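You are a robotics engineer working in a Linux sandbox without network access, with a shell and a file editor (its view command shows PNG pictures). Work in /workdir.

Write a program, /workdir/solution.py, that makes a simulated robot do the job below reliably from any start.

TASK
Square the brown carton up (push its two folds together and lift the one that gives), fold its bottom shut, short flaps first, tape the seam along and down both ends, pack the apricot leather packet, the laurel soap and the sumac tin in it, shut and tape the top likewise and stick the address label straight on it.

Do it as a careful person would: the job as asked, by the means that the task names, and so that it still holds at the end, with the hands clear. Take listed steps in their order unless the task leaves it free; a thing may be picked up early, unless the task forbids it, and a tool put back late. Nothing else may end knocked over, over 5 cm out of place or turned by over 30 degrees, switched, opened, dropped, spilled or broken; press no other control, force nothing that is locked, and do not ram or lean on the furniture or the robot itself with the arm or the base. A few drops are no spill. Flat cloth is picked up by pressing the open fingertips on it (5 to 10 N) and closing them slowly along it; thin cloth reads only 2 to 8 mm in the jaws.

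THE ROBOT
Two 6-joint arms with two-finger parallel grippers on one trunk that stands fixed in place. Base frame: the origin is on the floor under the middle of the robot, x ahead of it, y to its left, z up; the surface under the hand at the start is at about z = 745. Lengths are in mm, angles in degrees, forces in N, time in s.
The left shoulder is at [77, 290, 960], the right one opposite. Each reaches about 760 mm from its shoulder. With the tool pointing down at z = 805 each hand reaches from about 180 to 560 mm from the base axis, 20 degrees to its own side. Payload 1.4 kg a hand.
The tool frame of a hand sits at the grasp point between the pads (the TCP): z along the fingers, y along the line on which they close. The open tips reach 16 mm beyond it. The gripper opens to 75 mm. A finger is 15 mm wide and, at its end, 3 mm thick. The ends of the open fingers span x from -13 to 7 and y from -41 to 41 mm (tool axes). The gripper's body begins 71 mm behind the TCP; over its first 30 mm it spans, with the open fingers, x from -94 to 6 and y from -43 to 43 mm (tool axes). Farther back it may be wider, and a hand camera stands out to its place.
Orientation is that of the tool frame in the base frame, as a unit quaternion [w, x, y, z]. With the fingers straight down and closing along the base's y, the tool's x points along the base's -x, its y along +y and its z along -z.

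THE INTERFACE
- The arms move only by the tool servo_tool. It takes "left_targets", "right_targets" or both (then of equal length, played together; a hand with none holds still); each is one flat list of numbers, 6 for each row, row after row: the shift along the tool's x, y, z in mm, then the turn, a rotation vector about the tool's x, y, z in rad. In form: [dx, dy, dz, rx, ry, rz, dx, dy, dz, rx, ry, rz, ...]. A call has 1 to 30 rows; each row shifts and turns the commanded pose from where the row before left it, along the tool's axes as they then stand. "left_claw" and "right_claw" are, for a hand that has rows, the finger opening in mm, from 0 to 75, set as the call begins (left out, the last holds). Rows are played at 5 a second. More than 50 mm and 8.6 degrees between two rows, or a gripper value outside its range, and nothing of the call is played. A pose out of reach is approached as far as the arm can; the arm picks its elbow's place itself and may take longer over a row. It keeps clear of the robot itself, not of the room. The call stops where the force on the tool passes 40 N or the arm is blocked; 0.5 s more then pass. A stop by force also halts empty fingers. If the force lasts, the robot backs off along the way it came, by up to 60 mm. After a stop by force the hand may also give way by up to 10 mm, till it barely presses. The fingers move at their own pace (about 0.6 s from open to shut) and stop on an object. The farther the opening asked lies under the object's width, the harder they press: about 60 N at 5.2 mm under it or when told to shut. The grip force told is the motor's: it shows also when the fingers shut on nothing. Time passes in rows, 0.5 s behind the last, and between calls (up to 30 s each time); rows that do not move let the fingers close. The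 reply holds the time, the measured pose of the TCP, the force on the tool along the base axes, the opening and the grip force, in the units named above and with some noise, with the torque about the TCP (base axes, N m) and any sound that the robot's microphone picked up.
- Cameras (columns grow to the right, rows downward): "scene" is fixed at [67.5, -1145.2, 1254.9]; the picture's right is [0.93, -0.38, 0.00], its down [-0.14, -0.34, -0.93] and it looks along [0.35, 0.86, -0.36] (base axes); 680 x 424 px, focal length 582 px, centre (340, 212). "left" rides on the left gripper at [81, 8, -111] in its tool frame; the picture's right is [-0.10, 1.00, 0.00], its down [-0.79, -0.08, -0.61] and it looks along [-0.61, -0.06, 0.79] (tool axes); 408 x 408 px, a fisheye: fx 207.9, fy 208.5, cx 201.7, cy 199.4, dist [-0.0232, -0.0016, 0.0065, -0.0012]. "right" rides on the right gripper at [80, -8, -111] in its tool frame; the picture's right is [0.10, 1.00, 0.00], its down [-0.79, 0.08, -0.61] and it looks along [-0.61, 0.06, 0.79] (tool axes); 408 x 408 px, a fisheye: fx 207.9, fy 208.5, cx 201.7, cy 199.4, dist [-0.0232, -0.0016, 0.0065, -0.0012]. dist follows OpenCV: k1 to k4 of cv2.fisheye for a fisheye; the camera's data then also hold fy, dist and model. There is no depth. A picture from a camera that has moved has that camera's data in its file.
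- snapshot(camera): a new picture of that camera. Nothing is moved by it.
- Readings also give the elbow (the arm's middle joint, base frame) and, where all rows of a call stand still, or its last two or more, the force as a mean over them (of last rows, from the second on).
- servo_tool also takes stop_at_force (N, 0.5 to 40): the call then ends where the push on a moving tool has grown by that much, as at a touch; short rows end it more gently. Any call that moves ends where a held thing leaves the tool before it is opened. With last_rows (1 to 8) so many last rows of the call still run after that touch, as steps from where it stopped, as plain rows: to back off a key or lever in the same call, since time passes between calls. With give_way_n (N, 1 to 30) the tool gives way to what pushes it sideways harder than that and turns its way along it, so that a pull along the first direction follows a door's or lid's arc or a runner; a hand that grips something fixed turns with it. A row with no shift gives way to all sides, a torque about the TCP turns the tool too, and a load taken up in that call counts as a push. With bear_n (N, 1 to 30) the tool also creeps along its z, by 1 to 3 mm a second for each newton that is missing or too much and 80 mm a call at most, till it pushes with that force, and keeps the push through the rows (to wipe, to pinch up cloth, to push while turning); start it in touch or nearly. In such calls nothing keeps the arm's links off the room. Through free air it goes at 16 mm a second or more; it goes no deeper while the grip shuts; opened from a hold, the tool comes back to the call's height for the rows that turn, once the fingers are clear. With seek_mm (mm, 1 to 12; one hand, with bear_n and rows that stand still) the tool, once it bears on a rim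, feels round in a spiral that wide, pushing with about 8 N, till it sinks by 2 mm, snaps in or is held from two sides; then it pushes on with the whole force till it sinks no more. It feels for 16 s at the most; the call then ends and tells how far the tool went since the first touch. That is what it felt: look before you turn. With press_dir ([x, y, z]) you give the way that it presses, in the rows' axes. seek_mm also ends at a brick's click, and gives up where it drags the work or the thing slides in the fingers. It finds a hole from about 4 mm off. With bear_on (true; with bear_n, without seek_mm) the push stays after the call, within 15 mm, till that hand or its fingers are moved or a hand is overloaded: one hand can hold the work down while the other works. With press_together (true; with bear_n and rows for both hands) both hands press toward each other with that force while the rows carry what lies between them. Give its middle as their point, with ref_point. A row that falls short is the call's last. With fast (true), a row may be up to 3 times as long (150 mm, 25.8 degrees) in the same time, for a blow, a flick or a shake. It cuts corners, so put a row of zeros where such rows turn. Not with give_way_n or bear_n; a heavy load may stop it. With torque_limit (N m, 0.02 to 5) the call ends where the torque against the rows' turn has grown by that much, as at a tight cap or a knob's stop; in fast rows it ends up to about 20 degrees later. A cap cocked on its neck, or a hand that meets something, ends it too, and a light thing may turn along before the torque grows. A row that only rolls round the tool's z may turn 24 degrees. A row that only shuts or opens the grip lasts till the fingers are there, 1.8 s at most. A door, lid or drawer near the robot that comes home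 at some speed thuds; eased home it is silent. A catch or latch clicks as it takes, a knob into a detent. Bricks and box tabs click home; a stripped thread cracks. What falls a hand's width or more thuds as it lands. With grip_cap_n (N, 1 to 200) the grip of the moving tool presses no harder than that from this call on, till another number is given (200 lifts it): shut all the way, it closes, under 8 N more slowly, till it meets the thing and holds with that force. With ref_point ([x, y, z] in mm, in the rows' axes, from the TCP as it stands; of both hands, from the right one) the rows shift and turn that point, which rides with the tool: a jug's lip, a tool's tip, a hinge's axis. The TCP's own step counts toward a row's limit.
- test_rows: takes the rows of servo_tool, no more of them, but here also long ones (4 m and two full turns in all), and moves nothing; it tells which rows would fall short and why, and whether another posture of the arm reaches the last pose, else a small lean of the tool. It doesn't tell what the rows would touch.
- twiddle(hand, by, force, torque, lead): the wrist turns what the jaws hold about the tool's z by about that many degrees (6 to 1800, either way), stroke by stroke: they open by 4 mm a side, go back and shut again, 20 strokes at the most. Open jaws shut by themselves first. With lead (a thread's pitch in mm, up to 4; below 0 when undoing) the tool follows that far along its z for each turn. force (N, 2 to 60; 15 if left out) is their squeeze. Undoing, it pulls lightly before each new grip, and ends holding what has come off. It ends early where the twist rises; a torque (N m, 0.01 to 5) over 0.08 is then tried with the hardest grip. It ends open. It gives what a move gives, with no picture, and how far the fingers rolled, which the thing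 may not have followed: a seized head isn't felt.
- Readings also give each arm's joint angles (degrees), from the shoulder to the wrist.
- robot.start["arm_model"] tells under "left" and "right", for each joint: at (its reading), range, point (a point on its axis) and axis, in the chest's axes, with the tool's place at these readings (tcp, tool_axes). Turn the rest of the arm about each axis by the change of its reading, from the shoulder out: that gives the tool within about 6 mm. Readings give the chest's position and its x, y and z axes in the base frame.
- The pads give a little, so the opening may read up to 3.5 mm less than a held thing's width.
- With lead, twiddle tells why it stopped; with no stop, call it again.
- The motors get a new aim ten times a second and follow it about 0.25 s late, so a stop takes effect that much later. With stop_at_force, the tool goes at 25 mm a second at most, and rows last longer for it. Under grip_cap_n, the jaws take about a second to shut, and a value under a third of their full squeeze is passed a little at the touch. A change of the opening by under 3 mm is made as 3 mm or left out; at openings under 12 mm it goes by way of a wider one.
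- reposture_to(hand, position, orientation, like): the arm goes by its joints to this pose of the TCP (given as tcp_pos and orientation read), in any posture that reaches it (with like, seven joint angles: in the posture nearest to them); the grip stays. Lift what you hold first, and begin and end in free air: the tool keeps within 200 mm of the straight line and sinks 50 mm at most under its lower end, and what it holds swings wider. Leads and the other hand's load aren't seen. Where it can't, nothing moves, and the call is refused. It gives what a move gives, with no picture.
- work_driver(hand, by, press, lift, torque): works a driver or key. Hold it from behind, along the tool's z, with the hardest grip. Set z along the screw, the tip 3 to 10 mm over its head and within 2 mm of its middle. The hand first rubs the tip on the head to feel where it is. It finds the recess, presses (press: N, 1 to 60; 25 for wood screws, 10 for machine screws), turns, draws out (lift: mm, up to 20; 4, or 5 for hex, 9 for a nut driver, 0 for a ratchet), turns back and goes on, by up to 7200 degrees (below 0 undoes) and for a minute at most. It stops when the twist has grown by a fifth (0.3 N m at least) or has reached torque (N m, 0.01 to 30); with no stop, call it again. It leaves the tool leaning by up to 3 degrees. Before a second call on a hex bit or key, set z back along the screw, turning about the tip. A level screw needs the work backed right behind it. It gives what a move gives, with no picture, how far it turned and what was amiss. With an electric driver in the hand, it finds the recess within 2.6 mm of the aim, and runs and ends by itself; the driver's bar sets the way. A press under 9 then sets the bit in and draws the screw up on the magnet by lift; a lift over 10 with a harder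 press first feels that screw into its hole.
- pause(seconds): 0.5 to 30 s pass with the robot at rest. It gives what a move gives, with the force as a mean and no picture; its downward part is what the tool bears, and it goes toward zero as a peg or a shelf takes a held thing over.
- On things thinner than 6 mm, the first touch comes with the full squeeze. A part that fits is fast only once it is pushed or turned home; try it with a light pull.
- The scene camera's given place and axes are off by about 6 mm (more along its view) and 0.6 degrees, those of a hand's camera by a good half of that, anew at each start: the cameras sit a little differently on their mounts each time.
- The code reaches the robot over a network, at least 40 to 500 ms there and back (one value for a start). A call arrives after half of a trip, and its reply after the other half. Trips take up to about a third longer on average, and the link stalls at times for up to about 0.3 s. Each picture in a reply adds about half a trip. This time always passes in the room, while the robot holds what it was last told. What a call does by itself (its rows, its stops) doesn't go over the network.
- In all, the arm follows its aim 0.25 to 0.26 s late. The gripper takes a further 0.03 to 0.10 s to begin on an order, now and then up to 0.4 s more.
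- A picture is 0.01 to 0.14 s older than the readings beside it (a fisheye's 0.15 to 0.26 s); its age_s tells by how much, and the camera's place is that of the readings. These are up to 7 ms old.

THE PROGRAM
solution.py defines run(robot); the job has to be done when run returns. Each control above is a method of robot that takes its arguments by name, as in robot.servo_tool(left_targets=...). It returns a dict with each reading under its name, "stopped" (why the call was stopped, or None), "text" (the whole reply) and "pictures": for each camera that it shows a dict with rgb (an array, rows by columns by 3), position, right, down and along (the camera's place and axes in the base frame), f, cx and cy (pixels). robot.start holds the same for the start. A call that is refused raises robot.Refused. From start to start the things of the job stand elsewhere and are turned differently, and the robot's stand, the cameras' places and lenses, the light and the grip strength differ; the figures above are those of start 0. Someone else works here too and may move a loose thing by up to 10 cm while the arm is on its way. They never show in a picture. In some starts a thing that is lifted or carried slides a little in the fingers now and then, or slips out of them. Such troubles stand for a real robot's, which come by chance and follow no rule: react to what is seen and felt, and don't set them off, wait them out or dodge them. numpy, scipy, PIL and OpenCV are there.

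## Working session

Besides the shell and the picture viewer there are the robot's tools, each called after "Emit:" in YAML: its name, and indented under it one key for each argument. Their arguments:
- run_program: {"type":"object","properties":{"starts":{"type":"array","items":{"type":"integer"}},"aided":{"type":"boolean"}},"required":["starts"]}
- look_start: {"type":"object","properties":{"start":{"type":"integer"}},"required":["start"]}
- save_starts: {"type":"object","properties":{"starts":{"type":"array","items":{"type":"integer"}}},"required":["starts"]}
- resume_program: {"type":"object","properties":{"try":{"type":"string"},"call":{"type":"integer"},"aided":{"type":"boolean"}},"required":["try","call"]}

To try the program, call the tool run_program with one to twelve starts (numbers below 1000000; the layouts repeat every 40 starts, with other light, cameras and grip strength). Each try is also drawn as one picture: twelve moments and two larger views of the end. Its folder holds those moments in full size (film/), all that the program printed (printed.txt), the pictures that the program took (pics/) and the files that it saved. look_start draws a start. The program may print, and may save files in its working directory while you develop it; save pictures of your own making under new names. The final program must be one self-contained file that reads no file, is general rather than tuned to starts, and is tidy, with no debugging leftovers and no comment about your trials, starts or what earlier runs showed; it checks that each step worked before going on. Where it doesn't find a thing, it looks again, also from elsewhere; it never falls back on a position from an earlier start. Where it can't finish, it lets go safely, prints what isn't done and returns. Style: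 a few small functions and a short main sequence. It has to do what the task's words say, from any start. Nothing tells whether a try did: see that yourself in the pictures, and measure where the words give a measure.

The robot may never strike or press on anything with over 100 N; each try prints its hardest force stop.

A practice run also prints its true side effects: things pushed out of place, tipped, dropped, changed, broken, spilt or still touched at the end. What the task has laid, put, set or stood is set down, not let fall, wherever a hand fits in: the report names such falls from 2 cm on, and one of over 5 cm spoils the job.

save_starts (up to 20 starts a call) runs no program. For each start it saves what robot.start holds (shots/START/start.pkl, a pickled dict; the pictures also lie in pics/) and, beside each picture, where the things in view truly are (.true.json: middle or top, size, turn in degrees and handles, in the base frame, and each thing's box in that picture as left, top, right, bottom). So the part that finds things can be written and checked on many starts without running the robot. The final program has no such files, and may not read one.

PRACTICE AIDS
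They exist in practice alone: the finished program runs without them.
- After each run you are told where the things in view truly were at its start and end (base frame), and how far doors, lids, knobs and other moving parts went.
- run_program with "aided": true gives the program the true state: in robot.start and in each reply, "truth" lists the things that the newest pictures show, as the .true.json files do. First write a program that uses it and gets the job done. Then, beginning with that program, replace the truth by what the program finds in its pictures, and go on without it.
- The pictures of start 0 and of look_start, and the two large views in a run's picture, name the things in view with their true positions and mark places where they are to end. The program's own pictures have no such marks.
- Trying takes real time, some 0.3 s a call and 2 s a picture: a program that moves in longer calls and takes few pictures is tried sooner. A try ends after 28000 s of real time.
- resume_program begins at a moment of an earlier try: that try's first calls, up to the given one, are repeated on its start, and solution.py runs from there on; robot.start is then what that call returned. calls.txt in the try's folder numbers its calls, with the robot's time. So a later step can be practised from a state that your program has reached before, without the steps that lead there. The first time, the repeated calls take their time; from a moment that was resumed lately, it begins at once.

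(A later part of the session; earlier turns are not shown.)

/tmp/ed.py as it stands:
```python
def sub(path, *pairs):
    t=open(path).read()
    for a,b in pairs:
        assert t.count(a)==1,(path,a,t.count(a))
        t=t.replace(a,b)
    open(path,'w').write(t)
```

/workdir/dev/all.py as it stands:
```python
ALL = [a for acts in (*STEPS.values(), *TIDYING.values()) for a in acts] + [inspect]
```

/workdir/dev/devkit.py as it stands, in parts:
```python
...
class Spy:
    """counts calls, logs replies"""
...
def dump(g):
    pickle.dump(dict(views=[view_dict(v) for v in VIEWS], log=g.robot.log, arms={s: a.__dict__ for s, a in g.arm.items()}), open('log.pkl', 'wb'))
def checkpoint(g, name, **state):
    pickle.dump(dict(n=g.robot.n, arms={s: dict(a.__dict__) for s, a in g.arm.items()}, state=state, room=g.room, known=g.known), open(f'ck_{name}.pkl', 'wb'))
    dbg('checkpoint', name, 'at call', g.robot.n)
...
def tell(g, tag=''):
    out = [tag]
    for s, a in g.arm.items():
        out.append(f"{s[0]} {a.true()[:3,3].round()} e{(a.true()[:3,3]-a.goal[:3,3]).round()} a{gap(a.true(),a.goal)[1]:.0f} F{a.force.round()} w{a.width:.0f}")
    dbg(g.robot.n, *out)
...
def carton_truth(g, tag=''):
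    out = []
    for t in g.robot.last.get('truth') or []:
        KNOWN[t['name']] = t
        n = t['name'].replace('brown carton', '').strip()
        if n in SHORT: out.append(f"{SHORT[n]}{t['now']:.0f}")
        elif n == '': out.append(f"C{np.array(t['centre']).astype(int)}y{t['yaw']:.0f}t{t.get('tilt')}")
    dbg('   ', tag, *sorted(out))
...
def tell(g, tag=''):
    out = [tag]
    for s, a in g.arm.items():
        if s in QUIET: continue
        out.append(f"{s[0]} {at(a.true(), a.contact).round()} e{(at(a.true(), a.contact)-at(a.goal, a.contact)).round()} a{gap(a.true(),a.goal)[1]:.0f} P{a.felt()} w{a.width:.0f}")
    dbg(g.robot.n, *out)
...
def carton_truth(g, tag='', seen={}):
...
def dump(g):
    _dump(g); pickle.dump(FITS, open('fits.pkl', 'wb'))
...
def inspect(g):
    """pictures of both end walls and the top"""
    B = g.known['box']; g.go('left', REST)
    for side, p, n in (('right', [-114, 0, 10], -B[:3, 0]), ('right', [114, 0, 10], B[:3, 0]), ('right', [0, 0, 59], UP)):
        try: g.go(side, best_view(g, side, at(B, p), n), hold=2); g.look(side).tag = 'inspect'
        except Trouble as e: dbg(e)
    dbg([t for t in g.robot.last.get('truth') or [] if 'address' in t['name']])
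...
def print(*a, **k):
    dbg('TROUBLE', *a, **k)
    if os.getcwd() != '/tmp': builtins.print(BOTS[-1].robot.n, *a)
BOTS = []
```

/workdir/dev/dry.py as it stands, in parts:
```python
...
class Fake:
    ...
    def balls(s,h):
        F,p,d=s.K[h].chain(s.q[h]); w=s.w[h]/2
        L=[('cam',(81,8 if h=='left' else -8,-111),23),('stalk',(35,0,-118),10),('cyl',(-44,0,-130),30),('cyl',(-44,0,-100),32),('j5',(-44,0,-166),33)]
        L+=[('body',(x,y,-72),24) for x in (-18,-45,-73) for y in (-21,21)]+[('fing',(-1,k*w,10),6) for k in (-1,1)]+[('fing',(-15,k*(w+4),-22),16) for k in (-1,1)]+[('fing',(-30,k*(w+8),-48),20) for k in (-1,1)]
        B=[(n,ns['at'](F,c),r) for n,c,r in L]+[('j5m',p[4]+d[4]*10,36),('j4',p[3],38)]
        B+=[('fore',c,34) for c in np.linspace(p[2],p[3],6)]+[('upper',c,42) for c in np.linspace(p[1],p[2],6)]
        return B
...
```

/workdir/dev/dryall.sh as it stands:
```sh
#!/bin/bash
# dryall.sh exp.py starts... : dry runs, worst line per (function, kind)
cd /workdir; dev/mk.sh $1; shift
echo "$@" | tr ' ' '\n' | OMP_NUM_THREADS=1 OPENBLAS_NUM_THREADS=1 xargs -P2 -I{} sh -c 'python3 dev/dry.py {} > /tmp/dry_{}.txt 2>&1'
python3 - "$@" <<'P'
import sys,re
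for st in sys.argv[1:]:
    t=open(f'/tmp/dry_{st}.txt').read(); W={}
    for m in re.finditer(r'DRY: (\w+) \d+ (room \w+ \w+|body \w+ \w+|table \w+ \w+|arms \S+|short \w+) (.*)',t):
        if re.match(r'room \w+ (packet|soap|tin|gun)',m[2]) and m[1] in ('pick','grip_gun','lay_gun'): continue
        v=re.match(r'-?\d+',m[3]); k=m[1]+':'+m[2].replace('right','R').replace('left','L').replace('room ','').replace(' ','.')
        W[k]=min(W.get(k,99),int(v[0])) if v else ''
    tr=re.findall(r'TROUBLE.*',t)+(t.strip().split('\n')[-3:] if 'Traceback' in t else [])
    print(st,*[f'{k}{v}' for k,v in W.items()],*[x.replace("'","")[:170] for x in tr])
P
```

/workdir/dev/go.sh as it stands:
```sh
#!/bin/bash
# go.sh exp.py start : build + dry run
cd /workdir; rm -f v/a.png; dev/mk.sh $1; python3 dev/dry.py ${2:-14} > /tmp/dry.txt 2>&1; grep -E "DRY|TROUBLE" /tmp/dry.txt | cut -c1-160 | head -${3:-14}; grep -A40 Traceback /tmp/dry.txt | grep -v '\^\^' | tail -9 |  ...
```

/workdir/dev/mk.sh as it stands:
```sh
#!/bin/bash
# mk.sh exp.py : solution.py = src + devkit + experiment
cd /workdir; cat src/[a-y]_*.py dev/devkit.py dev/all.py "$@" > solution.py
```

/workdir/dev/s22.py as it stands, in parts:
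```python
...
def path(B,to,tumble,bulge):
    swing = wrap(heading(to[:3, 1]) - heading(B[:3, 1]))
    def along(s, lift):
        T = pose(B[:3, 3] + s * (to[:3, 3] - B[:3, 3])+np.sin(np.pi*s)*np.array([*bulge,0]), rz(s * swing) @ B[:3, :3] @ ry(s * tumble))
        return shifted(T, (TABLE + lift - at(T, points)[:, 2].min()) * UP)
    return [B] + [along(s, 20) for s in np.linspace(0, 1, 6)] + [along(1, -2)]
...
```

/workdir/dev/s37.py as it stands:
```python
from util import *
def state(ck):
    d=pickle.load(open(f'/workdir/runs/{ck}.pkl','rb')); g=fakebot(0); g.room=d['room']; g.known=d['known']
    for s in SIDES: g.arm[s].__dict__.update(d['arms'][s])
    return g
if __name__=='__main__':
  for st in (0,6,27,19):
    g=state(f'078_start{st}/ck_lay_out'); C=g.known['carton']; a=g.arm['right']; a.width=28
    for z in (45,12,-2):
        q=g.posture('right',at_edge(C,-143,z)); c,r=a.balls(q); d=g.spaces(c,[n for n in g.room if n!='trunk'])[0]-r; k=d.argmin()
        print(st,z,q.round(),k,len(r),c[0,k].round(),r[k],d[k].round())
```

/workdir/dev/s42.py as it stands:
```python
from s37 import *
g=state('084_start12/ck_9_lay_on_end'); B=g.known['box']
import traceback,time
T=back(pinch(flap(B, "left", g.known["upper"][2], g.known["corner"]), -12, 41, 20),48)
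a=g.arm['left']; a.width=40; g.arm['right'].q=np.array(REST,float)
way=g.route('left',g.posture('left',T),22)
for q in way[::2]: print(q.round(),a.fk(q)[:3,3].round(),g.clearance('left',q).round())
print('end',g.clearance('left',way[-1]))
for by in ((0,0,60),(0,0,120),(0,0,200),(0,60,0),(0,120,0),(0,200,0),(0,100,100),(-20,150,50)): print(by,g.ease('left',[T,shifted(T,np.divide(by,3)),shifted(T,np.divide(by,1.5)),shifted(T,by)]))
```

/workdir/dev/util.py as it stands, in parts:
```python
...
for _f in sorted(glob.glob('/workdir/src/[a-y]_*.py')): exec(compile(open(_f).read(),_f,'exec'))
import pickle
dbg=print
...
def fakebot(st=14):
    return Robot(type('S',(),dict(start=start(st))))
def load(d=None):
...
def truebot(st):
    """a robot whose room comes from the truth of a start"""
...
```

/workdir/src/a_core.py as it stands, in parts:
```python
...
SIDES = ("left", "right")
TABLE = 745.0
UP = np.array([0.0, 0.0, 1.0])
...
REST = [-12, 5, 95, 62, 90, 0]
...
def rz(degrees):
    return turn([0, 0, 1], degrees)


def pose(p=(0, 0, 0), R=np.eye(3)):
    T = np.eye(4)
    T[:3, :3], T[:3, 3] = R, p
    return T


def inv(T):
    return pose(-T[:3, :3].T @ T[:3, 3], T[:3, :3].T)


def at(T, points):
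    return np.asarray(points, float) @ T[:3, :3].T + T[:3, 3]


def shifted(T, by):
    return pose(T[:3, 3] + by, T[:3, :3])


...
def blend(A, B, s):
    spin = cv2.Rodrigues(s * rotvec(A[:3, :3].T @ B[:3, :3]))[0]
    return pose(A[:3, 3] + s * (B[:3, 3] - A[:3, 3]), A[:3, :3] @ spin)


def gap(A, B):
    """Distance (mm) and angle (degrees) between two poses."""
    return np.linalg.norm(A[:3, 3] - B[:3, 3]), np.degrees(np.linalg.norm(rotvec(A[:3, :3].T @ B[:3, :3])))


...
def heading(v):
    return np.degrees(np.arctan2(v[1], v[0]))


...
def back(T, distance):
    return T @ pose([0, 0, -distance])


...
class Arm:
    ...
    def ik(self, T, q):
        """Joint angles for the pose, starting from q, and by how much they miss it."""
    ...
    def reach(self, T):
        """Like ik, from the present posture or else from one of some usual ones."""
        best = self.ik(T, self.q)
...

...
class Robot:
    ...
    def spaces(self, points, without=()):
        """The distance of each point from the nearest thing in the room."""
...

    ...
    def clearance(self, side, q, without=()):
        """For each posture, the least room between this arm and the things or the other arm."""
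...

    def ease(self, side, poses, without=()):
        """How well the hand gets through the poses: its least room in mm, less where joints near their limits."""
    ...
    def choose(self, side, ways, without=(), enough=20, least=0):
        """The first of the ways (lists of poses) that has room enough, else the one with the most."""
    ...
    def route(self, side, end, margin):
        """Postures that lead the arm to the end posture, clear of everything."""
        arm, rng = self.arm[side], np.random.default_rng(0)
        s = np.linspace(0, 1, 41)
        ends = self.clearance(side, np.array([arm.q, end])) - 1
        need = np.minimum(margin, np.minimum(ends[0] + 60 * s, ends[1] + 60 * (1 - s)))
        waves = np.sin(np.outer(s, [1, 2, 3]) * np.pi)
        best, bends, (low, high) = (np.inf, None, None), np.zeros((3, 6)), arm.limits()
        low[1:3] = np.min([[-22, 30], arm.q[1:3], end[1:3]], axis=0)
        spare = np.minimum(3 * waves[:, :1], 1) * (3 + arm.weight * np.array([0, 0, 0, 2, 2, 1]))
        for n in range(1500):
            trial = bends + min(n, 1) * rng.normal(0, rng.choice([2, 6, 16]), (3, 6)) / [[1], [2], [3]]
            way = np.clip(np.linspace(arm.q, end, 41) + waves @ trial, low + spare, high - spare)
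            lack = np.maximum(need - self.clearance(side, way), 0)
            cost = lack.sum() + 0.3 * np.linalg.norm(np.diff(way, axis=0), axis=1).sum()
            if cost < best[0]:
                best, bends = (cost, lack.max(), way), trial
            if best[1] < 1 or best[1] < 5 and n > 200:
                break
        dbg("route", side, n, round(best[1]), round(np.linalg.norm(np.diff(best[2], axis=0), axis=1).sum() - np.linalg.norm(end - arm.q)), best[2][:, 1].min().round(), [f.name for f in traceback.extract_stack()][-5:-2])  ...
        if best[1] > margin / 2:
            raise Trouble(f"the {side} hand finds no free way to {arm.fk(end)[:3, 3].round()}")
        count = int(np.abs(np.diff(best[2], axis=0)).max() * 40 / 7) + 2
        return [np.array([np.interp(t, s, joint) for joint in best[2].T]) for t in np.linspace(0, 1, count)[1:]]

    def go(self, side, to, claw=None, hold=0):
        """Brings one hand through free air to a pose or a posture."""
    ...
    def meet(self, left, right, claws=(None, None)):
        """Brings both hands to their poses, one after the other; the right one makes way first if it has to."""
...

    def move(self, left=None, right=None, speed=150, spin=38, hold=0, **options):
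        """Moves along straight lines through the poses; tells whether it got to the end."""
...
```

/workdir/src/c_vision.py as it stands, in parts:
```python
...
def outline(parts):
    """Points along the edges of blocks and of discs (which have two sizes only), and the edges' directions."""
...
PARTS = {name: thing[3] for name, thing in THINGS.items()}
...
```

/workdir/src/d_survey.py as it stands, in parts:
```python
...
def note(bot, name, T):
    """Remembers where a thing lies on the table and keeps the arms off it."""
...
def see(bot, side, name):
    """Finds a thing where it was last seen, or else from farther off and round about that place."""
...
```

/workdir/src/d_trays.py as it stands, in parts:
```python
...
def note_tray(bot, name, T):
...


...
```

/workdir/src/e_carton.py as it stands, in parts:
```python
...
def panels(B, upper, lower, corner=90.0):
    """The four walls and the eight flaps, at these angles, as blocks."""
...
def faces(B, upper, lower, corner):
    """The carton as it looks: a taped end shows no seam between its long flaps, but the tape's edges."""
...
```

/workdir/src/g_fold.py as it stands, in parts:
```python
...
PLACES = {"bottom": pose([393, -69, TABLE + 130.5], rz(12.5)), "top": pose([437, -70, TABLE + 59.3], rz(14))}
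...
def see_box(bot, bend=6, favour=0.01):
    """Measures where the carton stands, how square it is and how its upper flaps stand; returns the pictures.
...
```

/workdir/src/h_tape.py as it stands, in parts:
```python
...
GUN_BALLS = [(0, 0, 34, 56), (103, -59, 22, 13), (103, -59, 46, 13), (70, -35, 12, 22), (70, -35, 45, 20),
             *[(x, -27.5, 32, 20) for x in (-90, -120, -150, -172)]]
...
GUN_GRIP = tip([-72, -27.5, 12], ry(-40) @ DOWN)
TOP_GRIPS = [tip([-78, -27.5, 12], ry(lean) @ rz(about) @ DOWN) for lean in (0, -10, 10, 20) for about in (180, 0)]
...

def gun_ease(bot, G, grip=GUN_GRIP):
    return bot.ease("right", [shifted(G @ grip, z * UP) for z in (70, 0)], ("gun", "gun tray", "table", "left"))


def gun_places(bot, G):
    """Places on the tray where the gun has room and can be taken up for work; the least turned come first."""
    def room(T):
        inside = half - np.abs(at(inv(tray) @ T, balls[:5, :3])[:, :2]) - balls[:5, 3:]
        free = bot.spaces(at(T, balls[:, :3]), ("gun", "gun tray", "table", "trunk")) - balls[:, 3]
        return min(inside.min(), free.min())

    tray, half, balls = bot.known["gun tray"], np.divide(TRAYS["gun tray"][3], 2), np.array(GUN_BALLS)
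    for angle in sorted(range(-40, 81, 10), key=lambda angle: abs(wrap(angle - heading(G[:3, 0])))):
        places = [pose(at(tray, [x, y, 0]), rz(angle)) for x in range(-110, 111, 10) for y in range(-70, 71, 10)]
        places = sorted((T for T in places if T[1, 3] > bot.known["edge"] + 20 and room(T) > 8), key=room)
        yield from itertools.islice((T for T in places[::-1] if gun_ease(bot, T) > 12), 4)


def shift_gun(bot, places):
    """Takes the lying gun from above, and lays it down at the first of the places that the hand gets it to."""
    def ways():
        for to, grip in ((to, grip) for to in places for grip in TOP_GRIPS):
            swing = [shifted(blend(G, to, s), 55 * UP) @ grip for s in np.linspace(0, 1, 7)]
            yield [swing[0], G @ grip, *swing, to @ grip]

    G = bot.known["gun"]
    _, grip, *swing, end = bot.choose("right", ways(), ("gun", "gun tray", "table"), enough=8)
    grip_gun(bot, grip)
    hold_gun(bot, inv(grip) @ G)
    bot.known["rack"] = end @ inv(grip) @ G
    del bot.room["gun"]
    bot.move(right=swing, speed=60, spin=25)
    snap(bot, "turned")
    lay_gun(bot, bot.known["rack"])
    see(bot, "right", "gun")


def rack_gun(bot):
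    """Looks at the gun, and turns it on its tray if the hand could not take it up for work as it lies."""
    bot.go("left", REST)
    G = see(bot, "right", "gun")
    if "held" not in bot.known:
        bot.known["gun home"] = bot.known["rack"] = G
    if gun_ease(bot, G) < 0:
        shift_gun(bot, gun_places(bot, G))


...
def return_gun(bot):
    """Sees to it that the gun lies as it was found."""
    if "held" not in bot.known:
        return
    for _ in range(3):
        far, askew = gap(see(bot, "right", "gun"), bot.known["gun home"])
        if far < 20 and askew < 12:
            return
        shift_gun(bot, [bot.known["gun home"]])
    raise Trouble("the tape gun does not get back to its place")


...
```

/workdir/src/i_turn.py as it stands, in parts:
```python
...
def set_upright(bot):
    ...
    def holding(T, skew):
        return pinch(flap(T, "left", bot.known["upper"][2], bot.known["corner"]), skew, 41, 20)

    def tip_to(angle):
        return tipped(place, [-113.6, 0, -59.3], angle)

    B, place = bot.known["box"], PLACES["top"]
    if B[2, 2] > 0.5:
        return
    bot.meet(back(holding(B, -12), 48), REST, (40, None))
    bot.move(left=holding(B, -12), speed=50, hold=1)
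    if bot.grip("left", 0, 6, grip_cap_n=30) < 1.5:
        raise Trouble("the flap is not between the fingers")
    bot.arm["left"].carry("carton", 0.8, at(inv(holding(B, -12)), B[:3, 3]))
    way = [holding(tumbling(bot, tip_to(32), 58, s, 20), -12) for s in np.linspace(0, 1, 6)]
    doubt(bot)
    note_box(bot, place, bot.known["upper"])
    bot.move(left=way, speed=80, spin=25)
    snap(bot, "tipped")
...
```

```bash
cd /workdir/dev; sed -i 's/^import pickle$/import pickle,traceback/' util.py; python s42.py; cat > s43.py <<'E'
from s37 import *
def setup(st):
    if st==37:
        g=state('084_start37/ck_1_make_room'); note(g,'gun',pose([412.4,-272.1,745],rz(178.8)))
    else:
        g=truebot(st); T=g.known['gun tray']
        if at(T, outline(PARTS["gun tray"])[0])[:, 1].max() > -190:
            note_tray(g,'gun tray',pose([min(T[0, 3], 470), max(-345, g.known["edge"] + 55), TABLE], rz(180 * round(heading(T[:3, 0]) / 180))))
    g.arm['left'].q=np.array(REST,float); g.arm['right'].width=50
    return g
if __name__=='__main__':
  for st in (37,21,35,11,9,8):
    g=setup(st); G=g.known['gun']; tray=g.known['gun tray']; half=np.array([170,125]); balls=np.array(GUN_BALLS)
    print('==',st,G[:2,3].round(),round(heading(G[:3,0])),tray[:2,3].round(),g.known['soap'][:2,3].round(),g.known['tin'][:2,3].round())
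    def room(T):
        inside = half - np.abs(at(inv(tray) @ T, balls[:5, :3])[:, :2]) - balls[:5, 3:]
        free = g.spaces(at(T, balls[:, :3]), ("gun", "gun tray", "table", "trunk")) - balls[:, 3]
        return min(inside.min(), free.min())
    for angle in (-50,-40,-30,30,40,50,60,70):
        P=[pose(at(tray, [x, y, 0]), rz(angle)) for x in range(-110, 111, 10) for y in range(-70, 71, 10)]
        P=[T for T in P if T[1, 3] > g.known["edge"] + 20 and room(T) > 8]
        g.room['place']=panels(PLACES['bottom'],[95,95,50,50],[0]*4)+panels(PLACES['top'],[95,95,50,50],[90]*4)
        E=sorted([(round(min(gun_ease(g,T),2*room(T))),k) for k,T in enumerate(P)])[::-1][:3]; del g.room['place']
        out=[]
        for e,k in E:
            to=P[k]; best=-999
            for grip in TOP_GRIPS:
                swing = [shifted(blend(G, to, s), 55 * UP) @ grip for s in np.linspace(0, 1, 7)]
                best=max(best,round(g.ease('right',[swing[0], G @ grip, *swing, to @ grip],("gun", "gun tray", "table"))))
            out.append(f'{to[:2,3].round()} take {e} turn {best}')
        print(angle,len(P),*out)
E
python s43.py
```

```text
route left 112 0 107 -20.0 []
[ 49.  -6.  91.  55.  94. -60.] [ 338.   52. 1108.] [116.]
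[ 50. -18.  81.  58.  95. -52.] [ 305.   89. 1228.] [134.]
[ 50. -19.  73.  61.  97. -45.] [ 291.  109. 1274.] [129.]
[ 49. -19.  68.  63. 100. -38.] [ 286.  121. 1295.] [130.]
[ 49. -19.  67.  64. 103. -33.] [ 287.  131. 1301.] [130.]
[ 48. -19.  69.  62. 107. -29.] [ 295.  136. 1294.] [131.]
[ 48. -19.  74.  60. 111. -26.] [ 308.  138. 1272.] [131.]
[ 48. -19.  81.  55. 115. -24.] [ 322.  137. 1240.] [131.]
[ 48. -19.  90.  50. 119. -22.] [ 334.  133. 1202.] [131.]
[ 50. -19.  99.  44. 122. -21.] [ 339.  126. 1162.] [130.]
[ 52. -19. 107.  38. 124. -20.] [ 339.  114. 1128.] [128.]
[ 55. -19. 113.  31. 125. -18.] [ 333.   95. 1104.] [118.]
[ 59. -19. 116.  25. 125. -16.] [ 322.   67. 1095.] [109.]
[ 64. -19. 117.  19. 124. -13.] [ 305.   31. 1102.] [121.]
[ 68. -19. 116.  13. 122. -10.] [ 282.   -9. 1125.] [119.]
[ 73. -19. 114.   7. 119.  -6.] [ 254.  -45. 1162.] [117.]
[ 77. -19. 111.   1. 117.  -2.] [ 225.  -72. 1204.] [116.]
[ 80. -19. 109.  -5. 115.   2.] [ 201.  -88. 1243.] [115.]
[ 81. -19. 109. -12. 115.   6.] [ 189.  -95. 1270.] [115.]
[ 81. -16. 112. -19. 116.   9.] [ 195. -109. 1259.] [127.]
[ 79. -12. 118. -27. 119.  11.] [ 220. -123. 1209.] [136.]
[ 75.  -6. 126. -36. 123.  13.] [ 259. -117. 1129.] [133.]
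[ 70.   0. 138. -45. 129.  13.] [ 302.  -76. 1030.] [51.]
[ 64.   7. 151. -55. 136.  14.] [329.   4. 933.] [25.]
end [20.2]
(0, 0, 60) 20.180678775634327
(0, 0, 120) 15.97345183567974
(0, 0, 200) 18.99026237371479
(0, 60, 0) 10.336985930542681
(0, 120, 0) -95.2712787635354
(0, 200, 0) -112.33050005471975
(0, 100, 100) 20.180819316514174
(-20, 150, 50) -49.95181791911864
== 37 [ 412. -272.] 179 [ 452. -305.] [ 516. -389.] [ 415. -390.]
-50 7 [ 552. -286.] take -21 turn -45 [ 552. -276.] take -27 turn 0 [ 542. -246.] take -37 turn 13
-40 15 [ 552. -286.] take -18 turn -56 [ 542. -276.] take -20 turn -56 [ 542. -286.] take -21 turn -56
-30 16 [ 532. -286.] take 18 turn -54 [ 532. -276.] take 9 turn -49 [ 522. -276.] take 8 turn -49
30 62 [ 392. -265.] take 34 turn -56 [ 392. -255.] take 34 turn -46 [ 392. -275.] take 33 turn -56
40 47 [ 372. -255.] take 38 turn -56 [ 372. -265.] take 37 turn -56 [ 372. -275.] take 36 turn -56
50 34 [ 362. -255.] take 31 turn 0 [ 362. -265.] take 30 turn 7 [ 362. -275.] take 29 turn 13
60 16 [ 352. -265.] take 23 turn 24 [ 352. -275.] take 22 turn 23 [ 352. -285.] take 21 turn 22
70 5 [ 352. -285.] take 5 turn 5 [ 352. -295.] take 4 turn 5 [ 352. -305.] take 3 turn 4
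== 21 [ 417. -281.] 180 [ 452. -315.] [ 505. -401.] [ 405. -404.]
-50 16 [ 542. -285.] take -19 turn -45 [ 552. -285.] take -21 turn -46 [ 552. -295.] take -23 turn -51
-40 27 [ 552. -305.] take 0 turn -74 [ 542. -305.] take -2 turn -74 [ 532. -305.] take -3 turn -74
-30 28 [ 522. -295.] take 27 turn -60 [ 532. -295.] take 26 turn -60 [ 522. -305.] take 20 turn -45
30 59 [ 392. -265.] take 29 turn -61 [ 382. -305.] take 24 turn -74 [ 382. -295.] take 24 turn -44
40 42 [ 362. -305.] take 31 turn 0 [ 362. -295.] take 31 turn -47 [ 362. -285.] take 31 turn -55
50 30 [ 352. -265.] take 28 turn 10 [ 352. -305.] take 27 turn 28 [ 352. -295.] take 27 turn 28
60 11 [ 352. -275.] take 11 turn 11 [ 352. -315.] take 10 turn 11 [ 352. -305.] take 10 turn 11
70 3 [ 352. -315.] take -7 turn -6 [ 352. -305.] take -7 turn -6 [ 352. -295.] take -7 turn -6
== 35 [ 435. -311.] 180 [ 470. -345.] [ 521. -432.] [ 421. -434.]
-50 16 [ 570. -325.] take -1 turn -67 [ 560. -325.] take -3 turn -66 [ 450. -305.] take -10 turn -43
-40 28 [ 570. -325.] take 24 turn -68 [ 550. -335.] take 21 turn -46 [ 560. -335.] take 21 turn -46
-30 30 [ 540. -315.] take 42 turn -53 [ 540. -325.] take 41 turn -57 [ 530. -305.] take 36 turn -48
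30 58 [ 400. -295.] take 35 turn -43 [ 390. -335.] take 32 turn -68 [ 390. -325.] take 32 turn -68
40 40 [ 380. -295.] take 36 turn -53 [ 380. -305.] take 33 turn -46 [ 380. -335.] take 32 turn 12
50 28 [ 370. -295.] take 28 turn 24 [ 370. -305.] take 26 turn 27 [ 370. -335.] take 25 turn 27
60 9 [ 370. -305.] take 9 turn 10 [ 370. -345.] take 8 turn 9 [ 370. -335.] take 8 turn 9
70 3 [ 370. -345.] take -8 turn -7 [ 370. -335.] take -8 turn -7 [ 370. -325.] take -8 turn -7
== 11 [ 435. -311.] 180 [ 470. -345.] [ 523. -431.] [ 422. -433.]
-50 16 [ 570. -325.] take -1 turn -67 [ 560. -325.] take -3 turn -66 [ 450. -305.] take -10 turn -44
-40 27 [ 570. -325.] take 24 turn -67 [ 560. -335.] take 21 turn -46 [ 560. -325.] take 21 turn -67
-30 27 [ 540. -315.] take 42 turn -53 [ 540. -325.] take 38 turn -57 [ 530. -305.] take 36 turn -48
30 57 [ 400. -295.] take 35 turn -43 [ 390. -325.] take 32 turn -67 [ 390. -315.] take 32 turn -67
40 40 [ 380. -295.] take 36 turn -52 [ 380. -305.] take 34 turn -45 [ 380. -335.] take 33 turn 13
50 28 [ 370. -295.] take 28 turn 24 [ 370. -305.] take 27 turn 28 [ 370. -335.] take 26 turn 28
60 9 [ 370. -305.] take 10 turn 10 [ 370. -345.] take 9 turn 10 [ 370. -335.] take 9 turn 10
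70 3 [ 370. -345.] take -7 turn -7 [ 370. -335.] take -7 turn -7 [ 370. -325.] take -7 turn -7
== 9 [ 435. -311.] 180 [ 470. -345.] [ 522. -432.] [ 421. -433.]
-50 16 [ 570. -325.] take -1 turn -67 [ 560. -325.] take -3 turn -66 [ 450. -305.] take -10 turn -43
-40 28 [ 570. -325.] take 24 turn -67 [ 550. -335.] take 21 turn -46 [ 560. -335.] take 21 turn -46
-30 30 [ 540. -315.] take 42 turn -53 [ 540. -325.] take 40 turn -57 [ 530. -305.] take 36 turn -48
30 57 [ 400. -295.] take 35 turn -43 [ 390. -325.] take 32 turn -67 [ 390. -315.] take 32 turn -67
40 40 [ 380. -295.] take 36 turn -53 [ 380. -305.] take 33 turn -46 [ 380. -335.] take 32 turn 12
50 28 [ 370. -295.] take 28 turn 24 [ 370. -335.] take 26 turn 27 [ 370. -325.] take 26 turn 27
60 9 [ 370. -345.] take 9 turn 10 [ 370. -335.] take 9 turn 10 [ 370. -325.] take 9 turn 10
70 3 [ 370. -345.] take -8 turn -7 [ 370. -335.] take -8 turn -7 [ 370. -325.] take -8 turn -7
== 8 [ 337. -410.] -157 [ 382. -428.] [ 463. -489.] [ 371. -529.]
-50 13 [ 390. -370.] take 19 turn -60 [ 386. -361.] take 18 turn -54 [ 289. -413.] take -121 turn -75
-40 5 [ 372. -378.] take -5 turn -52 [ 368. -369.] take -9 turn -44 [ 270. -421.] take -45 turn -62
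-30 13 [ 466. -371.] take 28 turn -71 [ 449. -356.] take 26 turn -60 [ 453. -365.] take 24 turn -66
30 85 [ 328. -429.] take 33 turn 27 [ 390. -370.] take 33 turn 12 [ 337. -425.] take 32 turn 22
40 78 [ 315. -424.] take 38 turn 33 [ 310. -437.] take 37 turn 36 [ 319. -433.] take 36 turn 34
50 62 [ 317. -402.] take 24 turn 26 [ 326. -398.] take 19 turn 20 [ 303. -396.] take 18 turn 37
60 45 [ 340. -381.] take 16 turn 23 [ 349. -377.] take 16 turn 23 [ 331. -385.] take 11 turn 23
70 31 [ 322. -388.] take -66 turn 20 [ 313. -392.] take -72 turn 20 [ 317. -402.] take -74 turn 10
```

```bash
cd /workdir; cat > /tmp/e3.py <<'E'
import sys; sys.path.insert(0,'/tmp')
from ed import sub
sub('src/h_tape.py',
('''def gun_ease(bot, G, grip=GUN_GRIP):
    return bot.ease("right", [shifted(G @ grip, z * UP) for z in (70, 0)], ("gun", "gun tray", "table", "left"))
''','''def gun_ease(bot, G):
    """How well the hand can take the gun up for work while the carton stands at either of its places."""
    bot.room["places"] = [part for B in PLACES.values() for part in panels(B, [90, 90, 50, 50], [0] * 4)]
    ease = bot.ease("right", [shifted(G @ GUN_GRIP, z * UP) for z in (70, 0)], ("gun", "gun tray", "table", "left"))
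    del bot.room["places"]
    return ease
'''),
('room(T) > 8), key=room)','room(T) > 10), key=room)'),
('gun_ease(bot, T) > 12), 4)','gun_ease(bot, T) > 20), 6)'),
('("gun", "gun tray", "table"), enough=8)','("gun", "gun tray", "table"), enough=15)'))
sub('src/i_turn.py',
('''    bot.meet(back(holding(B, -12), 48), REST, (40, None))
''','''    ready = back(holding(B, -12), 48)
    way = bot.choose("left", ([shifted(ready, z * UP) for z in np.linspace(top, 0, 5)] for top in (200, 100, 0)),
                     ("right",), enough=12, least=-10)
    bot.meet(way[0], REST, (40, None))
    bot.move(left=way, speed=80, hold=1)
'''))
sub('src/a_core.py',
('round(best[1]), round(np','round(best[1]), round((self.clearance(side, np.linspace(best[2][:-1], best[2][1:], 4).reshape(-1, 6)) - np.tile(need[1:], 4)).min()), round(np'))
E
python /tmp/e3.py; time dev/dryall.sh dev/e39.py 12 37 21 39 8 35 11 10 38 1; for s in 12 37 21; do echo == $s; grep "^route" /tmp/dry_$s.txt | awk '$3>60 || $5<-5' | tr -d "[]',"; done
```

```text
12 hook_flap:arms.cmd5
37 hook_flap:arms.cmd4 TROUBLE return_gun: the right hand has no room to work TROUBLE return_gun: the right hand has no room to work TROUBLE return_gun: the right hand has no room to work TROUBLE return_gun: the right hand has no room to work TROUBLE GAVE UP return_gun
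21 drag_tray:L.label-9 let_go:L.label-9 hook_flap:arms.cmd4
39 drag_tray:L.label-7 let_go:L.label-8
8
35
11
10
38
1
== 12
route left 85 1 -2 78 -7.0 persist stand_up meet
== 37
== 21
real	3m24.127s
user	6m25.550s
sys	0m15.903s
```

```bash
cd /workdir; grep -v "^      fit" /tmp/dry_37.txt | grep -n "^gun \|^gun tray\|checkpoint 1[6-9]\|TROUBLE\|_rack" | head -20 | cut -c1-150; cd dev; cat > s42.py <<'E'
from s37 import *
d=pickle.load(open('/tmp/ck_18_push_carton_aside.pkl','rb')); print(d['known']['box'][:3,3])
E
python s42.py; cd ..; python3 dev/dry.py 37 > /tmp/dry_37.txt 2>&1; cd dev; cat > s42.py <<'E'
from s37 import *
d=pickle.load(open('/tmp/ck_18_push_carton_aside.pkl','rb')); g=fakebot(37); g.room=d['room']; g.known=d['known']
for s in SIDES: g.arm[s].__dict__.update(d['arms'][s])
G,to=g.known['gun'],g.known['gun home']; a=g.arm['right']; print(g.known['box'][:3,3],G[:3,3],heading(G[:3,0]),to[:3,3],heading(to[:3,0]),a.q,g.arm['left'].q)
for grip in TOP_GRIPS:
    swing = [shifted(blend(G, to, s), 55 * UP) @ grip for s in np.linspace(0, 1, 7)]
    q=None; out=[]
    for X in [swing[0], G @ grip, *swing, to @ grip]:
        q,m=a.reach(X) if q is None else a.ik(X,q)
        c,r=a.balls(q); dd={n:(g.spaces(c,set(g.room)-{n})[0]-r).min() for n in g.room if n not in('gun','gun tray','table')}; n=min(dd,key=dd.get)
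        out.append(f'{m:.0f}/{q[5]:.0f}/{n[:4]}{dd[n]:.0f}')
    print(*out)
E
python s42.py
```

```text
8:gun tray [ 461.5 -316.1  745. ] 180.0 0.6
11:gun [ 426.7 -281.9  745. ] 180.0 1.2 0.6
15:gun [ 361.6 -305.5  745. ] 60.0 1.2 0.6
16:checkpoint 2_rack_gun at call 81
56:gun [ 361.6 -305.5  745. ] 60.0 1.2 0.6
60:gun [ 371.6 -295.6  745. ] 40.0 1.2 0.6
155:gun [ 371.6 -295.6  745. ] 40.0 1.2 0.6
213:checkpoint 16_stick_label at call 800
215:checkpoint 17_put_gun at call 800
218:checkpoint 18_push_carton_aside at call 813
220:gun [ 371.6 -295.6  745. ] 40.0 1.2 0.6
221:TROUBLE return_gun: the right hand has no room to work
225:gun [ 371.6 -295.6  745. ] 40.0 1.2 0.6
226:TROUBLE return_gun: the right hand has no room to work
230:gun [ 371.6 -295.6  745. ] 40.0 1.2 0.6
231:TROUBLE return_gun: the right hand has no room to work
235:gun [ 371.6 -295.6  745. ] 40.0 1.2 0.6
236:TROUBLE return_gun: the right hand has no room to work
239:TROUBLE GAVE UP return_gun
[426.9 -29.5 804.3]
[391.8 111.4 804.3] [ 371.6 -295.6  745. ] 40.00000000000001 [ 426.7 -281.9  745. ] 179.68407266274775 [45.2 10.4 86.7 53.  87.1 64.9] [ 39.6 -21.3 115.2  56.4  95.  -61.3]
10/116/trun73 10/116/trun72 10/116/trun73 0/95/trun131 0/75/trun124 0/57/trun115 0/40/trun104 0/23/trun95 0/6/trun90 0/6/trun84
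0/-47/trun97 0/-47/trun84 0/-47/trun97 0/-70/trun130 0/-91/trun126 0/-112/trun123 59/-116/trun120 129/-116/trun119 199/-116/trun120 199/-116/trun113
0/112/trun61 0/112/trun61 0/112/trun61 0/90/trun124 0/71/trun121 0/53/trun107 0/37/trun89 10/21/trun69 83/5/trun62 12/5/trun48
0/-52/trun76 0/-52/trun68 0/-52/trun75 0/-75/trun132 0/-96/trun126 3/-116/trun120 72/-116/trun114 137/-116/trun110 202/-116/trun111 202/-116/trun104
32/116/trun88 32/116/trun85 32/116/trun88 0/101/trun132 0/80/trun126 0/61/trun120 0/42/trun114 0/24/trun109 0/6/trun107 0/6/trun101
0/-43/trun118 0/-43/trun102 0/-43/trun118 0/-64/trun126 0/-86/trun125 0/-107/trun124 48/-116/trun124 123/-116/trun125 197/-116/trun126 197/-116/trun119
56/116/trun99 56/116/trun99 56/116/trun99 0/108/trun130 0/85/trun127 0/64/trun124 0/44/trun121 0/25/trun119 0/6/trun118 0/6/trun111
0/-38/trun121 0/-38/trun113 0/-38/trun121 0/-59/trun121 0/-81/trun122 0/-104/trun124 39/-116/trun126 119/-116/trun128 196/-116/trun129 196/-116/trun121
```

```bash
cd /workdir; cat > /tmp/e3.py <<'E'
import sys; sys.path.insert(0,'/tmp')
from ed import sub
sub('src/h_tape.py',
('''    bot.go("left", REST)
    G = see(bot, "right", "gun")
''','''    bot.go("left", REST)
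    bot.grip("right", 50)
    G = see(bot, "right", "gun")
'''),
('''    for _ in range(3):
        far, askew = gap(see(bot, "right", "gun"), bot.known["gun home"])
        if far < 20 and askew < 12:
            return
        shift_gun(bot, [bot.known["gun home"]])
''','''    home = bot.known["gun home"]
    bot.grip("right", 50)
    for n in range(4):
        G = see(bot, "right", "gun")
        far, askew = gap(G, home)
        if far < 20 and askew < 12:
            return
        in_two_steps = bot.tries and n == 0 and askew > 90
        shift_gun(bot, [blend(G, home, 0.25) if in_two_steps else home])
'''))
E
python /tmp/e3.py; sed -i '/dbg("route"/d' src/a_core.py; time dev/dryall.sh dev/e39.py 37 21 9 33 26 13 25 29; for s in 37 21 9 33 26 13 25 29; do echo $s $(grep "^gun \[" /tmp/dry_$s.txt | awk '{print $(NF-2)}' ); done
```

```text
37 hook_flap:arms.cmd4
21 drag_tray:L.label-9 let_go:L.label-9 hook_flap:arms.cmd4
9
33 drag_tray:R.soap-2 let_go:R.soap-2
26 push_folds:L.label-2
13
25
29
37 180.0 50.0 50.0 50.0 50.0 180.0 180.0
21 180.0 50.0 50.0 50.0 50.0 180.0 180.0
9 180.0 50.0 50.0 50.0 50.0 180.0 180.0
33 -1.0 -1.0 -1.0 -1.0
26 -7.0 -7.0 -7.0 -7.0
13 2.0 2.0 2.0 2.0
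25 -6.0 -6.0 -6.0 -6.0
29 -7.0 -7.0 -7.0 -7.0
real	2m39.768s
user	4m59.797s
sys	0m13.890s
```

```bash
cd /workdir; cat > dev/e40.py <<'E'
_persist, _run, _count = persist, run, itertools.count()
def persist(g, step):
    global VERBOSE
    BOTS.append(g); VERBOSE = False
    ok = _persist(g, step); k = next(_count)
    if ok: checkpoint(g, f'{k}_{step.__name__}'); tell(g); carton_truth(g)
    else: print('GAVE UP', step.__name__)
    return ok
def run(robot):
    try:
        _run(Spy(robot))
        if 'box' in BOTS[-1].known: inspect(BOTS[-1])
    finally: dump(BOTS[-1])
E
dev/go.sh dev/e40.py 35; tail -5 /tmp/dry.txt | cut -c1-200
```

```text
DRY: grip_gun 70 room right gun -12 [ 513. -281.  774.]
DRY: lay_gun 76 room right gun -12 [ 341. -412.  773.]
DRY: grip_gun 321 room right gun -12 [ 337. -417.  768.]
DRY: lay_gun 382 room right gun -12 [ 334. -417.  765.]
DRY: grip_gun 651 room right gun -12 [ 337. -417.  768.]
DRY: lay_gun 711 room right gun -12 [ 334. -417.  765.]
DRY: grip_gun 811 room right gun -12 [ 340. -413.  772.]
DRY: lay_gun 817 room right gun -10 [ 513. -283.  774.]
TROUBLE Done.
built
TROUBLE Done.
view score 0.83 [ 39.  -7. 141.  -6.  93.  25.]
view score 0.28 [  23.   58.   43.   63.   40. -110.]
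view score 1.07 [26. 51. 50. 53. 56.  3.]
[]
```

Emit:
run_program:
  starts: [77,61,51,75,73,50,78,66,49,41,79,53]
  aided: true

```text
start 77: the program ran to its end; ended at 436 s after 244 calls; force stops 0; side effects: none; picture: runs/085_start77/film.png
truly, at the start (base frame, mm): apricot leather packet middle [443.0, 517.0, 760.0], turned -78.0 degrees; brown carton inside top [423.0, 236.0, 823.0], turned -88.0 degrees; laurel soap middle [518.0, -239.0, 766.0], turned 99.0 degrees; sumac tin middle [418.0, -250.0, 763.0], turned 95.0 degrees; address label middle [578.0, 546.0, 825.0], turned -78.0 degrees; tape gun tray middle [446.0, -162.0, 751.0], turned 95.0 degrees; red tape gun middle [444.0, -117.0, 779.0], turned -175.0 degrees; brown carton right bottom flap middle [389.0, 50.0, 749.0], turned to -0.0 degrees (shut 90.0, open 0.0); brown carton right wall middle [479.0, 52.0, 749.0], turned to 2.0 degrees (shut 90.0, open 0.0); brown carton left bottom flap middle [382.0, 270.0, 753.0], turned to 0.0 degrees (shut 90.0, open 0.0); brown carton back bottom flap middle [384.0, 85.0, 756.0], turned to 0.0 degrees (shut 90.0, open 0.0); brown carton back wall middle [478.0, 88.0, 756.0], turned to 178.0 degrees (shut 90.0, open 0.0); brown carton right top flap middle [568.0, 55.0, 749.0], turned to -0.0 degrees (shut 90.0, open 0.0); brown carton front bottom flap middle [379.0, 235.0, 747.0], turned to 0.0 degrees (shut 90.0, open 0.0); label tray middle [536.0, 537.0, 751.0], turned -78.0 degrees; brown carton back top flap middle [571.0, 90.0, 756.0], turned to 0.0 degrees (shut 90.0, open 0.0)
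truly, at the end (base frame, mm): apricot leather packet middle [443.0, 517.0, 760.0], turned -78.0 degrees; brown carton inside top [407.0, 231.0, 823.0], turned -78.0 degrees; laurel soap middle [519.0, -239.0, 766.0], turned 100.0 degrees; sumac tin middle [420.0, -251.0, 763.0], turned 96.0 degrees; address label middle [578.0, 546.0, 825.0], turned -78.0 degrees; brown carton left wall middle [448.0, 277.0, 759.0], turned to 6.1 degrees (shut 90.0, open 0.0); brown carton left bottom flap middle [360.0, 257.0, 759.0], turned to 0.0 degrees (shut 90.0, open 0.0); brown carton front bottom flap middle [364.0, 222.0, 747.0], turned to 0.0 degrees (shut 90.0, open 0.0); brown carton left top flap middle [536.0, 296.0, 759.0], turned to -0.1 degrees (shut 90.0, open 0.0); brown carton front top flap middle [547.0, 262.0, 747.0], turned to 0.4 degrees (shut 90.0, open 0.0); tape gun tray middle [446.0, -163.0, 751.0], turned 96.0 degrees; red tape gun middle [434.0, -117.0, 779.0], turned -174.0 degrees; label tray middle [536.0, 537.0, 751.0], turned -78.0 degrees; brown carton back bottom flap middle [400.0, 77.0, 783.0], turned to -25.5 degrees (shut 90.0, open 0.0); label feeder middle [610.0, 553.0, 787.0], turned -78.0 degrees; brown carton back wall middle [488.0, 96.0, 767.0], turned to 173.9 degrees (shut 90.0, open 0.0)
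truly, parts that move: brown carton right bottom flap turns from 90 (shut) to 0 (open) degrees: -0 at the start, -0 to -0 on the way, -0 at the end; brown carton right wall turns from 90 (shut) to 0 (open) degrees: 2 at the start, 2 to 10.3 on the way, 6.1 at the end; brown carton left bottom flap turns from 90 (shut) to 0 (open) degrees: 0 at the start, 0 to 0 on the way, 0 at the end; brown carton back bottom flap turns from 90 (shut) to 0 (open) degrees: 0 at the start, -58.1 to 0 on the way, -25.5 at the end; brown carton back wall turns from 90 (shut) to 0 (open) degrees: 178 at the start, 145.9 to 178 on the way, 173.9 at the end; brown carton right top flap turns from 90 (shut) to 0 (open) degrees: -0 at the start, -0 to 0.4 on the way, 0.4 at the end; brown carton front bottom flap turns from 90 (shut) to 0 (open) degrees: 0 at the start, 0 to 0 on the way, 0 at the end; brown carton back top flap turns from 90 (shut) to 0 (open) degrees: 0 at the start, 0 to 0 on the way, 0 at the end
142 push_folds: the right hand cannot reach [566. -76. 818.]
156 push_folds: the right hand cannot reach [560. -78. 799.]
169 push_folds: the right hand cannot reach [564. -77. 821.]
181 push_folds: the right hand cannot reach [563. -77. 820.]
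188 GAVE UP push_folds
244 Not done: squaring the carton up; folding its bottom shut; taping its bottom; turning it over; packing it; folding its top shut; taping its top; sticking the label on

start 61: the program ran to its end; ended at 748 s after 353 calls; force stops 0; side effects: none; picture: runs/085_start61/film.png
truly, at the start (base frame, mm): apricot leather packet middle [682.0, 570.0, 760.0], turned 102.0 degrees; brown carton inside top [440.0, 234.0, 823.0], turned -115.0 degrees; laurel soap middle [504.0, -294.0, 766.0], turned 86.0 degrees; sumac tin middle [405.0, -283.0, 763.0], turned 82.0 degrees; address label middle [547.0, 541.0, 825.0], turned 102.0 degrees; brown carton front bottom flap middle [400.0, 252.0, 747.0], turned to 0.0 degrees (shut 90.0, open 0.0); brown carton left bottom flap middle [419.0, 283.0, 753.0], turned to 0.0 degrees (shut 90.0, open 0.0); brown carton back bottom flap middle [336.0, 117.0, 756.0], turned to 0.0 degrees (shut 90.0, open 0.0); brown carton right bottom flap middle [325.0, 83.0, 749.0], turned to -0.0 degrees (shut 90.0, open 0.0); brown carton left wall middle [500.0, 244.0, 753.0], turned to 2.0 degrees (shut 90.0, open 0.0); red tape gun middle [458.0, -159.0, 779.0], turned 172.0 degrees; tape gun tray middle [451.0, -203.0, 751.0], turned 82.0 degrees; brown carton back wall middle [421.0, 77.0, 756.0], turned to 178.0 degrees (shut 90.0, open 0.0); brown carton right wall middle [406.0, 45.0, 749.0], turned to 2.0 degrees (shut 90.0, open 0.0); brown carton left top flap middle [582.0, 206.0, 753.0], turned to 0.0 degrees (shut 90.0, open 0.0); brown carton front top flap middle [570.0, 172.0, 747.0], turned to 0.0 degrees (shut 90.0, open 0.0)
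truly, at the end (base frame, mm): brown carton middle [458.0, 196.0, 747.0], turned -67.0 degrees; apricot leather packet middle [675.0, 561.0, 760.0], turned 96.0 degrees; brown carton inside top [412.0, 177.0, 823.0], turned -67.0 degrees; laurel soap middle [509.0, -296.0, 766.0], turned 88.0 degrees; sumac tin middle [410.0, -288.0, 763.0], turned 84.0 degrees; address label middle [534.0, 545.0, 825.0], turned 95.0 degrees; brown carton left wall middle [443.0, 230.0, 766.0], turned to 11.5 degrees (shut 90.0, open 0.0); brown carton left bottom flap middle [361.0, 195.0, 766.0], turned to 0.0 degrees (shut 90.0, open 0.0); brown carton left top flap middle [526.0, 266.0, 766.0], turned to 0.0 degrees (shut 90.0, open 0.0); red tape gun middle [450.0, -168.0, 779.0], turned 176.0 degrees; label feeder middle [501.0, 542.0, 787.0], turned 95.0 degrees; tape gun tray middle [453.0, -206.0, 751.0], turned 84.0 degrees; brown carton front bottom flap middle [372.0, 159.0, 747.0], turned to 0.0 degrees (shut 90.0, open 0.0); brown carton front top flap middle [544.0, 233.0, 747.0], turned to 0.4 degrees (shut 90.0, open 0.0); label tray middle [580.0, 554.0, 751.0], turned 96.0 degrees; brown carton back wall middle [516.0, 61.0, 781.0], turned to 168.5 degrees (shut 90.0, open 0.0)
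truly, parts that move: brown carton front bottom flap turns from 90 (shut) to 0 (open) degrees: 0 at the start, 0 to 0 on the way, 0 at the end; brown carton left bottom flap turns from 90 (shut) to 0 (open) degrees: 0 at the start, 0 to 0 on the way, 0 at the end; brown carton back bottom flap turns from 90 (shut) to 0 (open) degrees: 0 at the start, -58 to 0 on the way, -27.5 at the end; brown carton right bottom flap turns from 90 (shut) to 0 (open) degrees: -0 at the start, -0 to -0 on the way, -0 at the end; brown carton left wall turns from 90 (shut) to 0 (open) degrees: 2 at the start, 2 to 38.9 on the way, 11.5 at the end; brown carton back wall turns from 90 (shut) to 0 (open) degrees: 178 at the start, 141.2 to 178 on the way, 168.5 at the end; brown carton right wall turns from 90 (shut) to 0 (open) degrees: 2 at the start, 2 to 13.2 on the way, 11.5 at the end; brown carton left top flap turns from 90 (shut) to 0 (open) degrees: 0 at the start, 0 to 0 on the way, 0 at the end
69 make_room: what the left hand held has slipped out
226 push_folds: the right hand cannot reach [567. -80. 823.]
238 push_folds: the right hand cannot reach [567. -79. 824.]
251 push_folds: the right hand cannot reach [567. -79. 824.]
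263 push_folds: the right hand cannot reach [566. -80. 824.]
270 GAVE UP push_folds
353 Not done: squaring the carton up; folding its bottom shut; taping its bottom; turning it over; packing it; folding its top shut; taping its top; sticking the label on

start 51: the program ran to its end; ended at 2212 s after 979 calls; force stops 3, the hardest at 62 N; side effects: none; picture: runs/085_start51/film.png
truly, at the start (base frame, mm): apricot leather packet middle [543.0, 440.0, 760.0], turned -94.0 degrees; brown carton inside top [406.0, 134.0, 823.0], turned -103.0 degrees; laurel soap middle [522.0, -385.0, 766.0], turned 78.0 degrees; sumac tin middle [425.0, -359.0, 763.0], turned 74.0 degrees; address label middle [680.0, 429.0, 825.0], turned -94.0 degrees; red tape gun middle [495.0, -245.0, 779.0], turned 164.0 degrees; tape gun tray middle [482.0, -287.0, 751.0], turned 74.0 degrees; brown carton left bottom flap middle [375.0, 177.0, 753.0], turned to 0.0 degrees (shut 90.0, open 0.0)
truly, at the end (base frame, mm): brown carton middle [481.0, -76.0, 802.0], turned -167.0 degrees; address label middle [453.0, 39.0, 860.0], turned -76.0 degrees; brown carton front top flap middle [472.0, -38.0, 858.0], turned to 90.4 degrees (shut 90.0, open 0.0); brown carton left top flap middle [533.0, 13.0, 850.0], turned to 96.8 degrees (shut 90.0, open 0.0); brown carton back top flap middle [449.0, 36.0, 858.0], turned to 90.4 degrees (shut 90.0, open 0.0); brown carton right top flap middle [389.0, -16.0, 851.0], turned to 94.5 degrees (shut 90.0, open 0.0); brown carton left wall middle [570.0, 23.0, 802.0], turned to 87.5 degrees (shut 90.0, open 0.0); brown carton back wall middle [441.0, 73.0, 802.0], turned to 92.5 degrees (shut 90.0, open 0.0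); brown carton right wall middle [352.0, -26.0, 802.0], turned to 87.5 degrees (shut 90.0, open 0.0); red tape gun middle [498.0, -249.0, 779.0], turned 173.0 degrees; tape gun tray middle [485.0, -287.0, 751.0], turned 75.0 degrees; carton leaflet middle [843.0, -33.0, 878.0], turned -80.0 degrees; label tray middle [637.0, 432.0, 751.0], turned -94.0 degrees; label feeder middle [713.0, 426.0, 787.0], turned -95.0 degrees; balcony door left sash middle [639.0, 691.0, 1107.0], slid to 0.0 (shut 0.0, open 600.0)
truly, parts that move: brown carton left bottom flap turns from 90 (shut) to 0 (open) degrees: 0 at the start, 0 to 156.4 on the way, 89.7 at the end; brown carton back wall turns from 90 (shut) to 0 (open) degrees: 178 at the start, 45 to 178 on the way, 92.5 at the end; brown carton back bottom flap turns from 90 (shut) to 0 (open) degrees: 0 at the start, -58.6 to 90.5 on the way, 90 at the end; brown carton left wall turns from 90 (shut) to 0 (open) degrees: 2 at the start, 2 to 135 on the way, 87.5 at the end; brown carton front bottom flap turns from 90 (shut) to 0 (open) degrees: 0 at the start, 0 to 90.5 on the way, 90 at the end; brown carton back top flap turns from 90 (shut) to 0 (open) degrees: 0 at the start, -8.8 to 90.4 on the way, 90.4 at the end; brown carton right bottom flap turns from 90 (shut) to 0 (open) degrees: -0 at the start, -0 to 159.7 on the way, 89.7 at the end; brown carton front top flap turns from 90 (shut) to 0 (open) degrees: 0 at the start, -0.4 to 90.5 on the way, 90.4 at the end
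679 tape: a hand has met something
730 tape: a hand has met something
970 Done.

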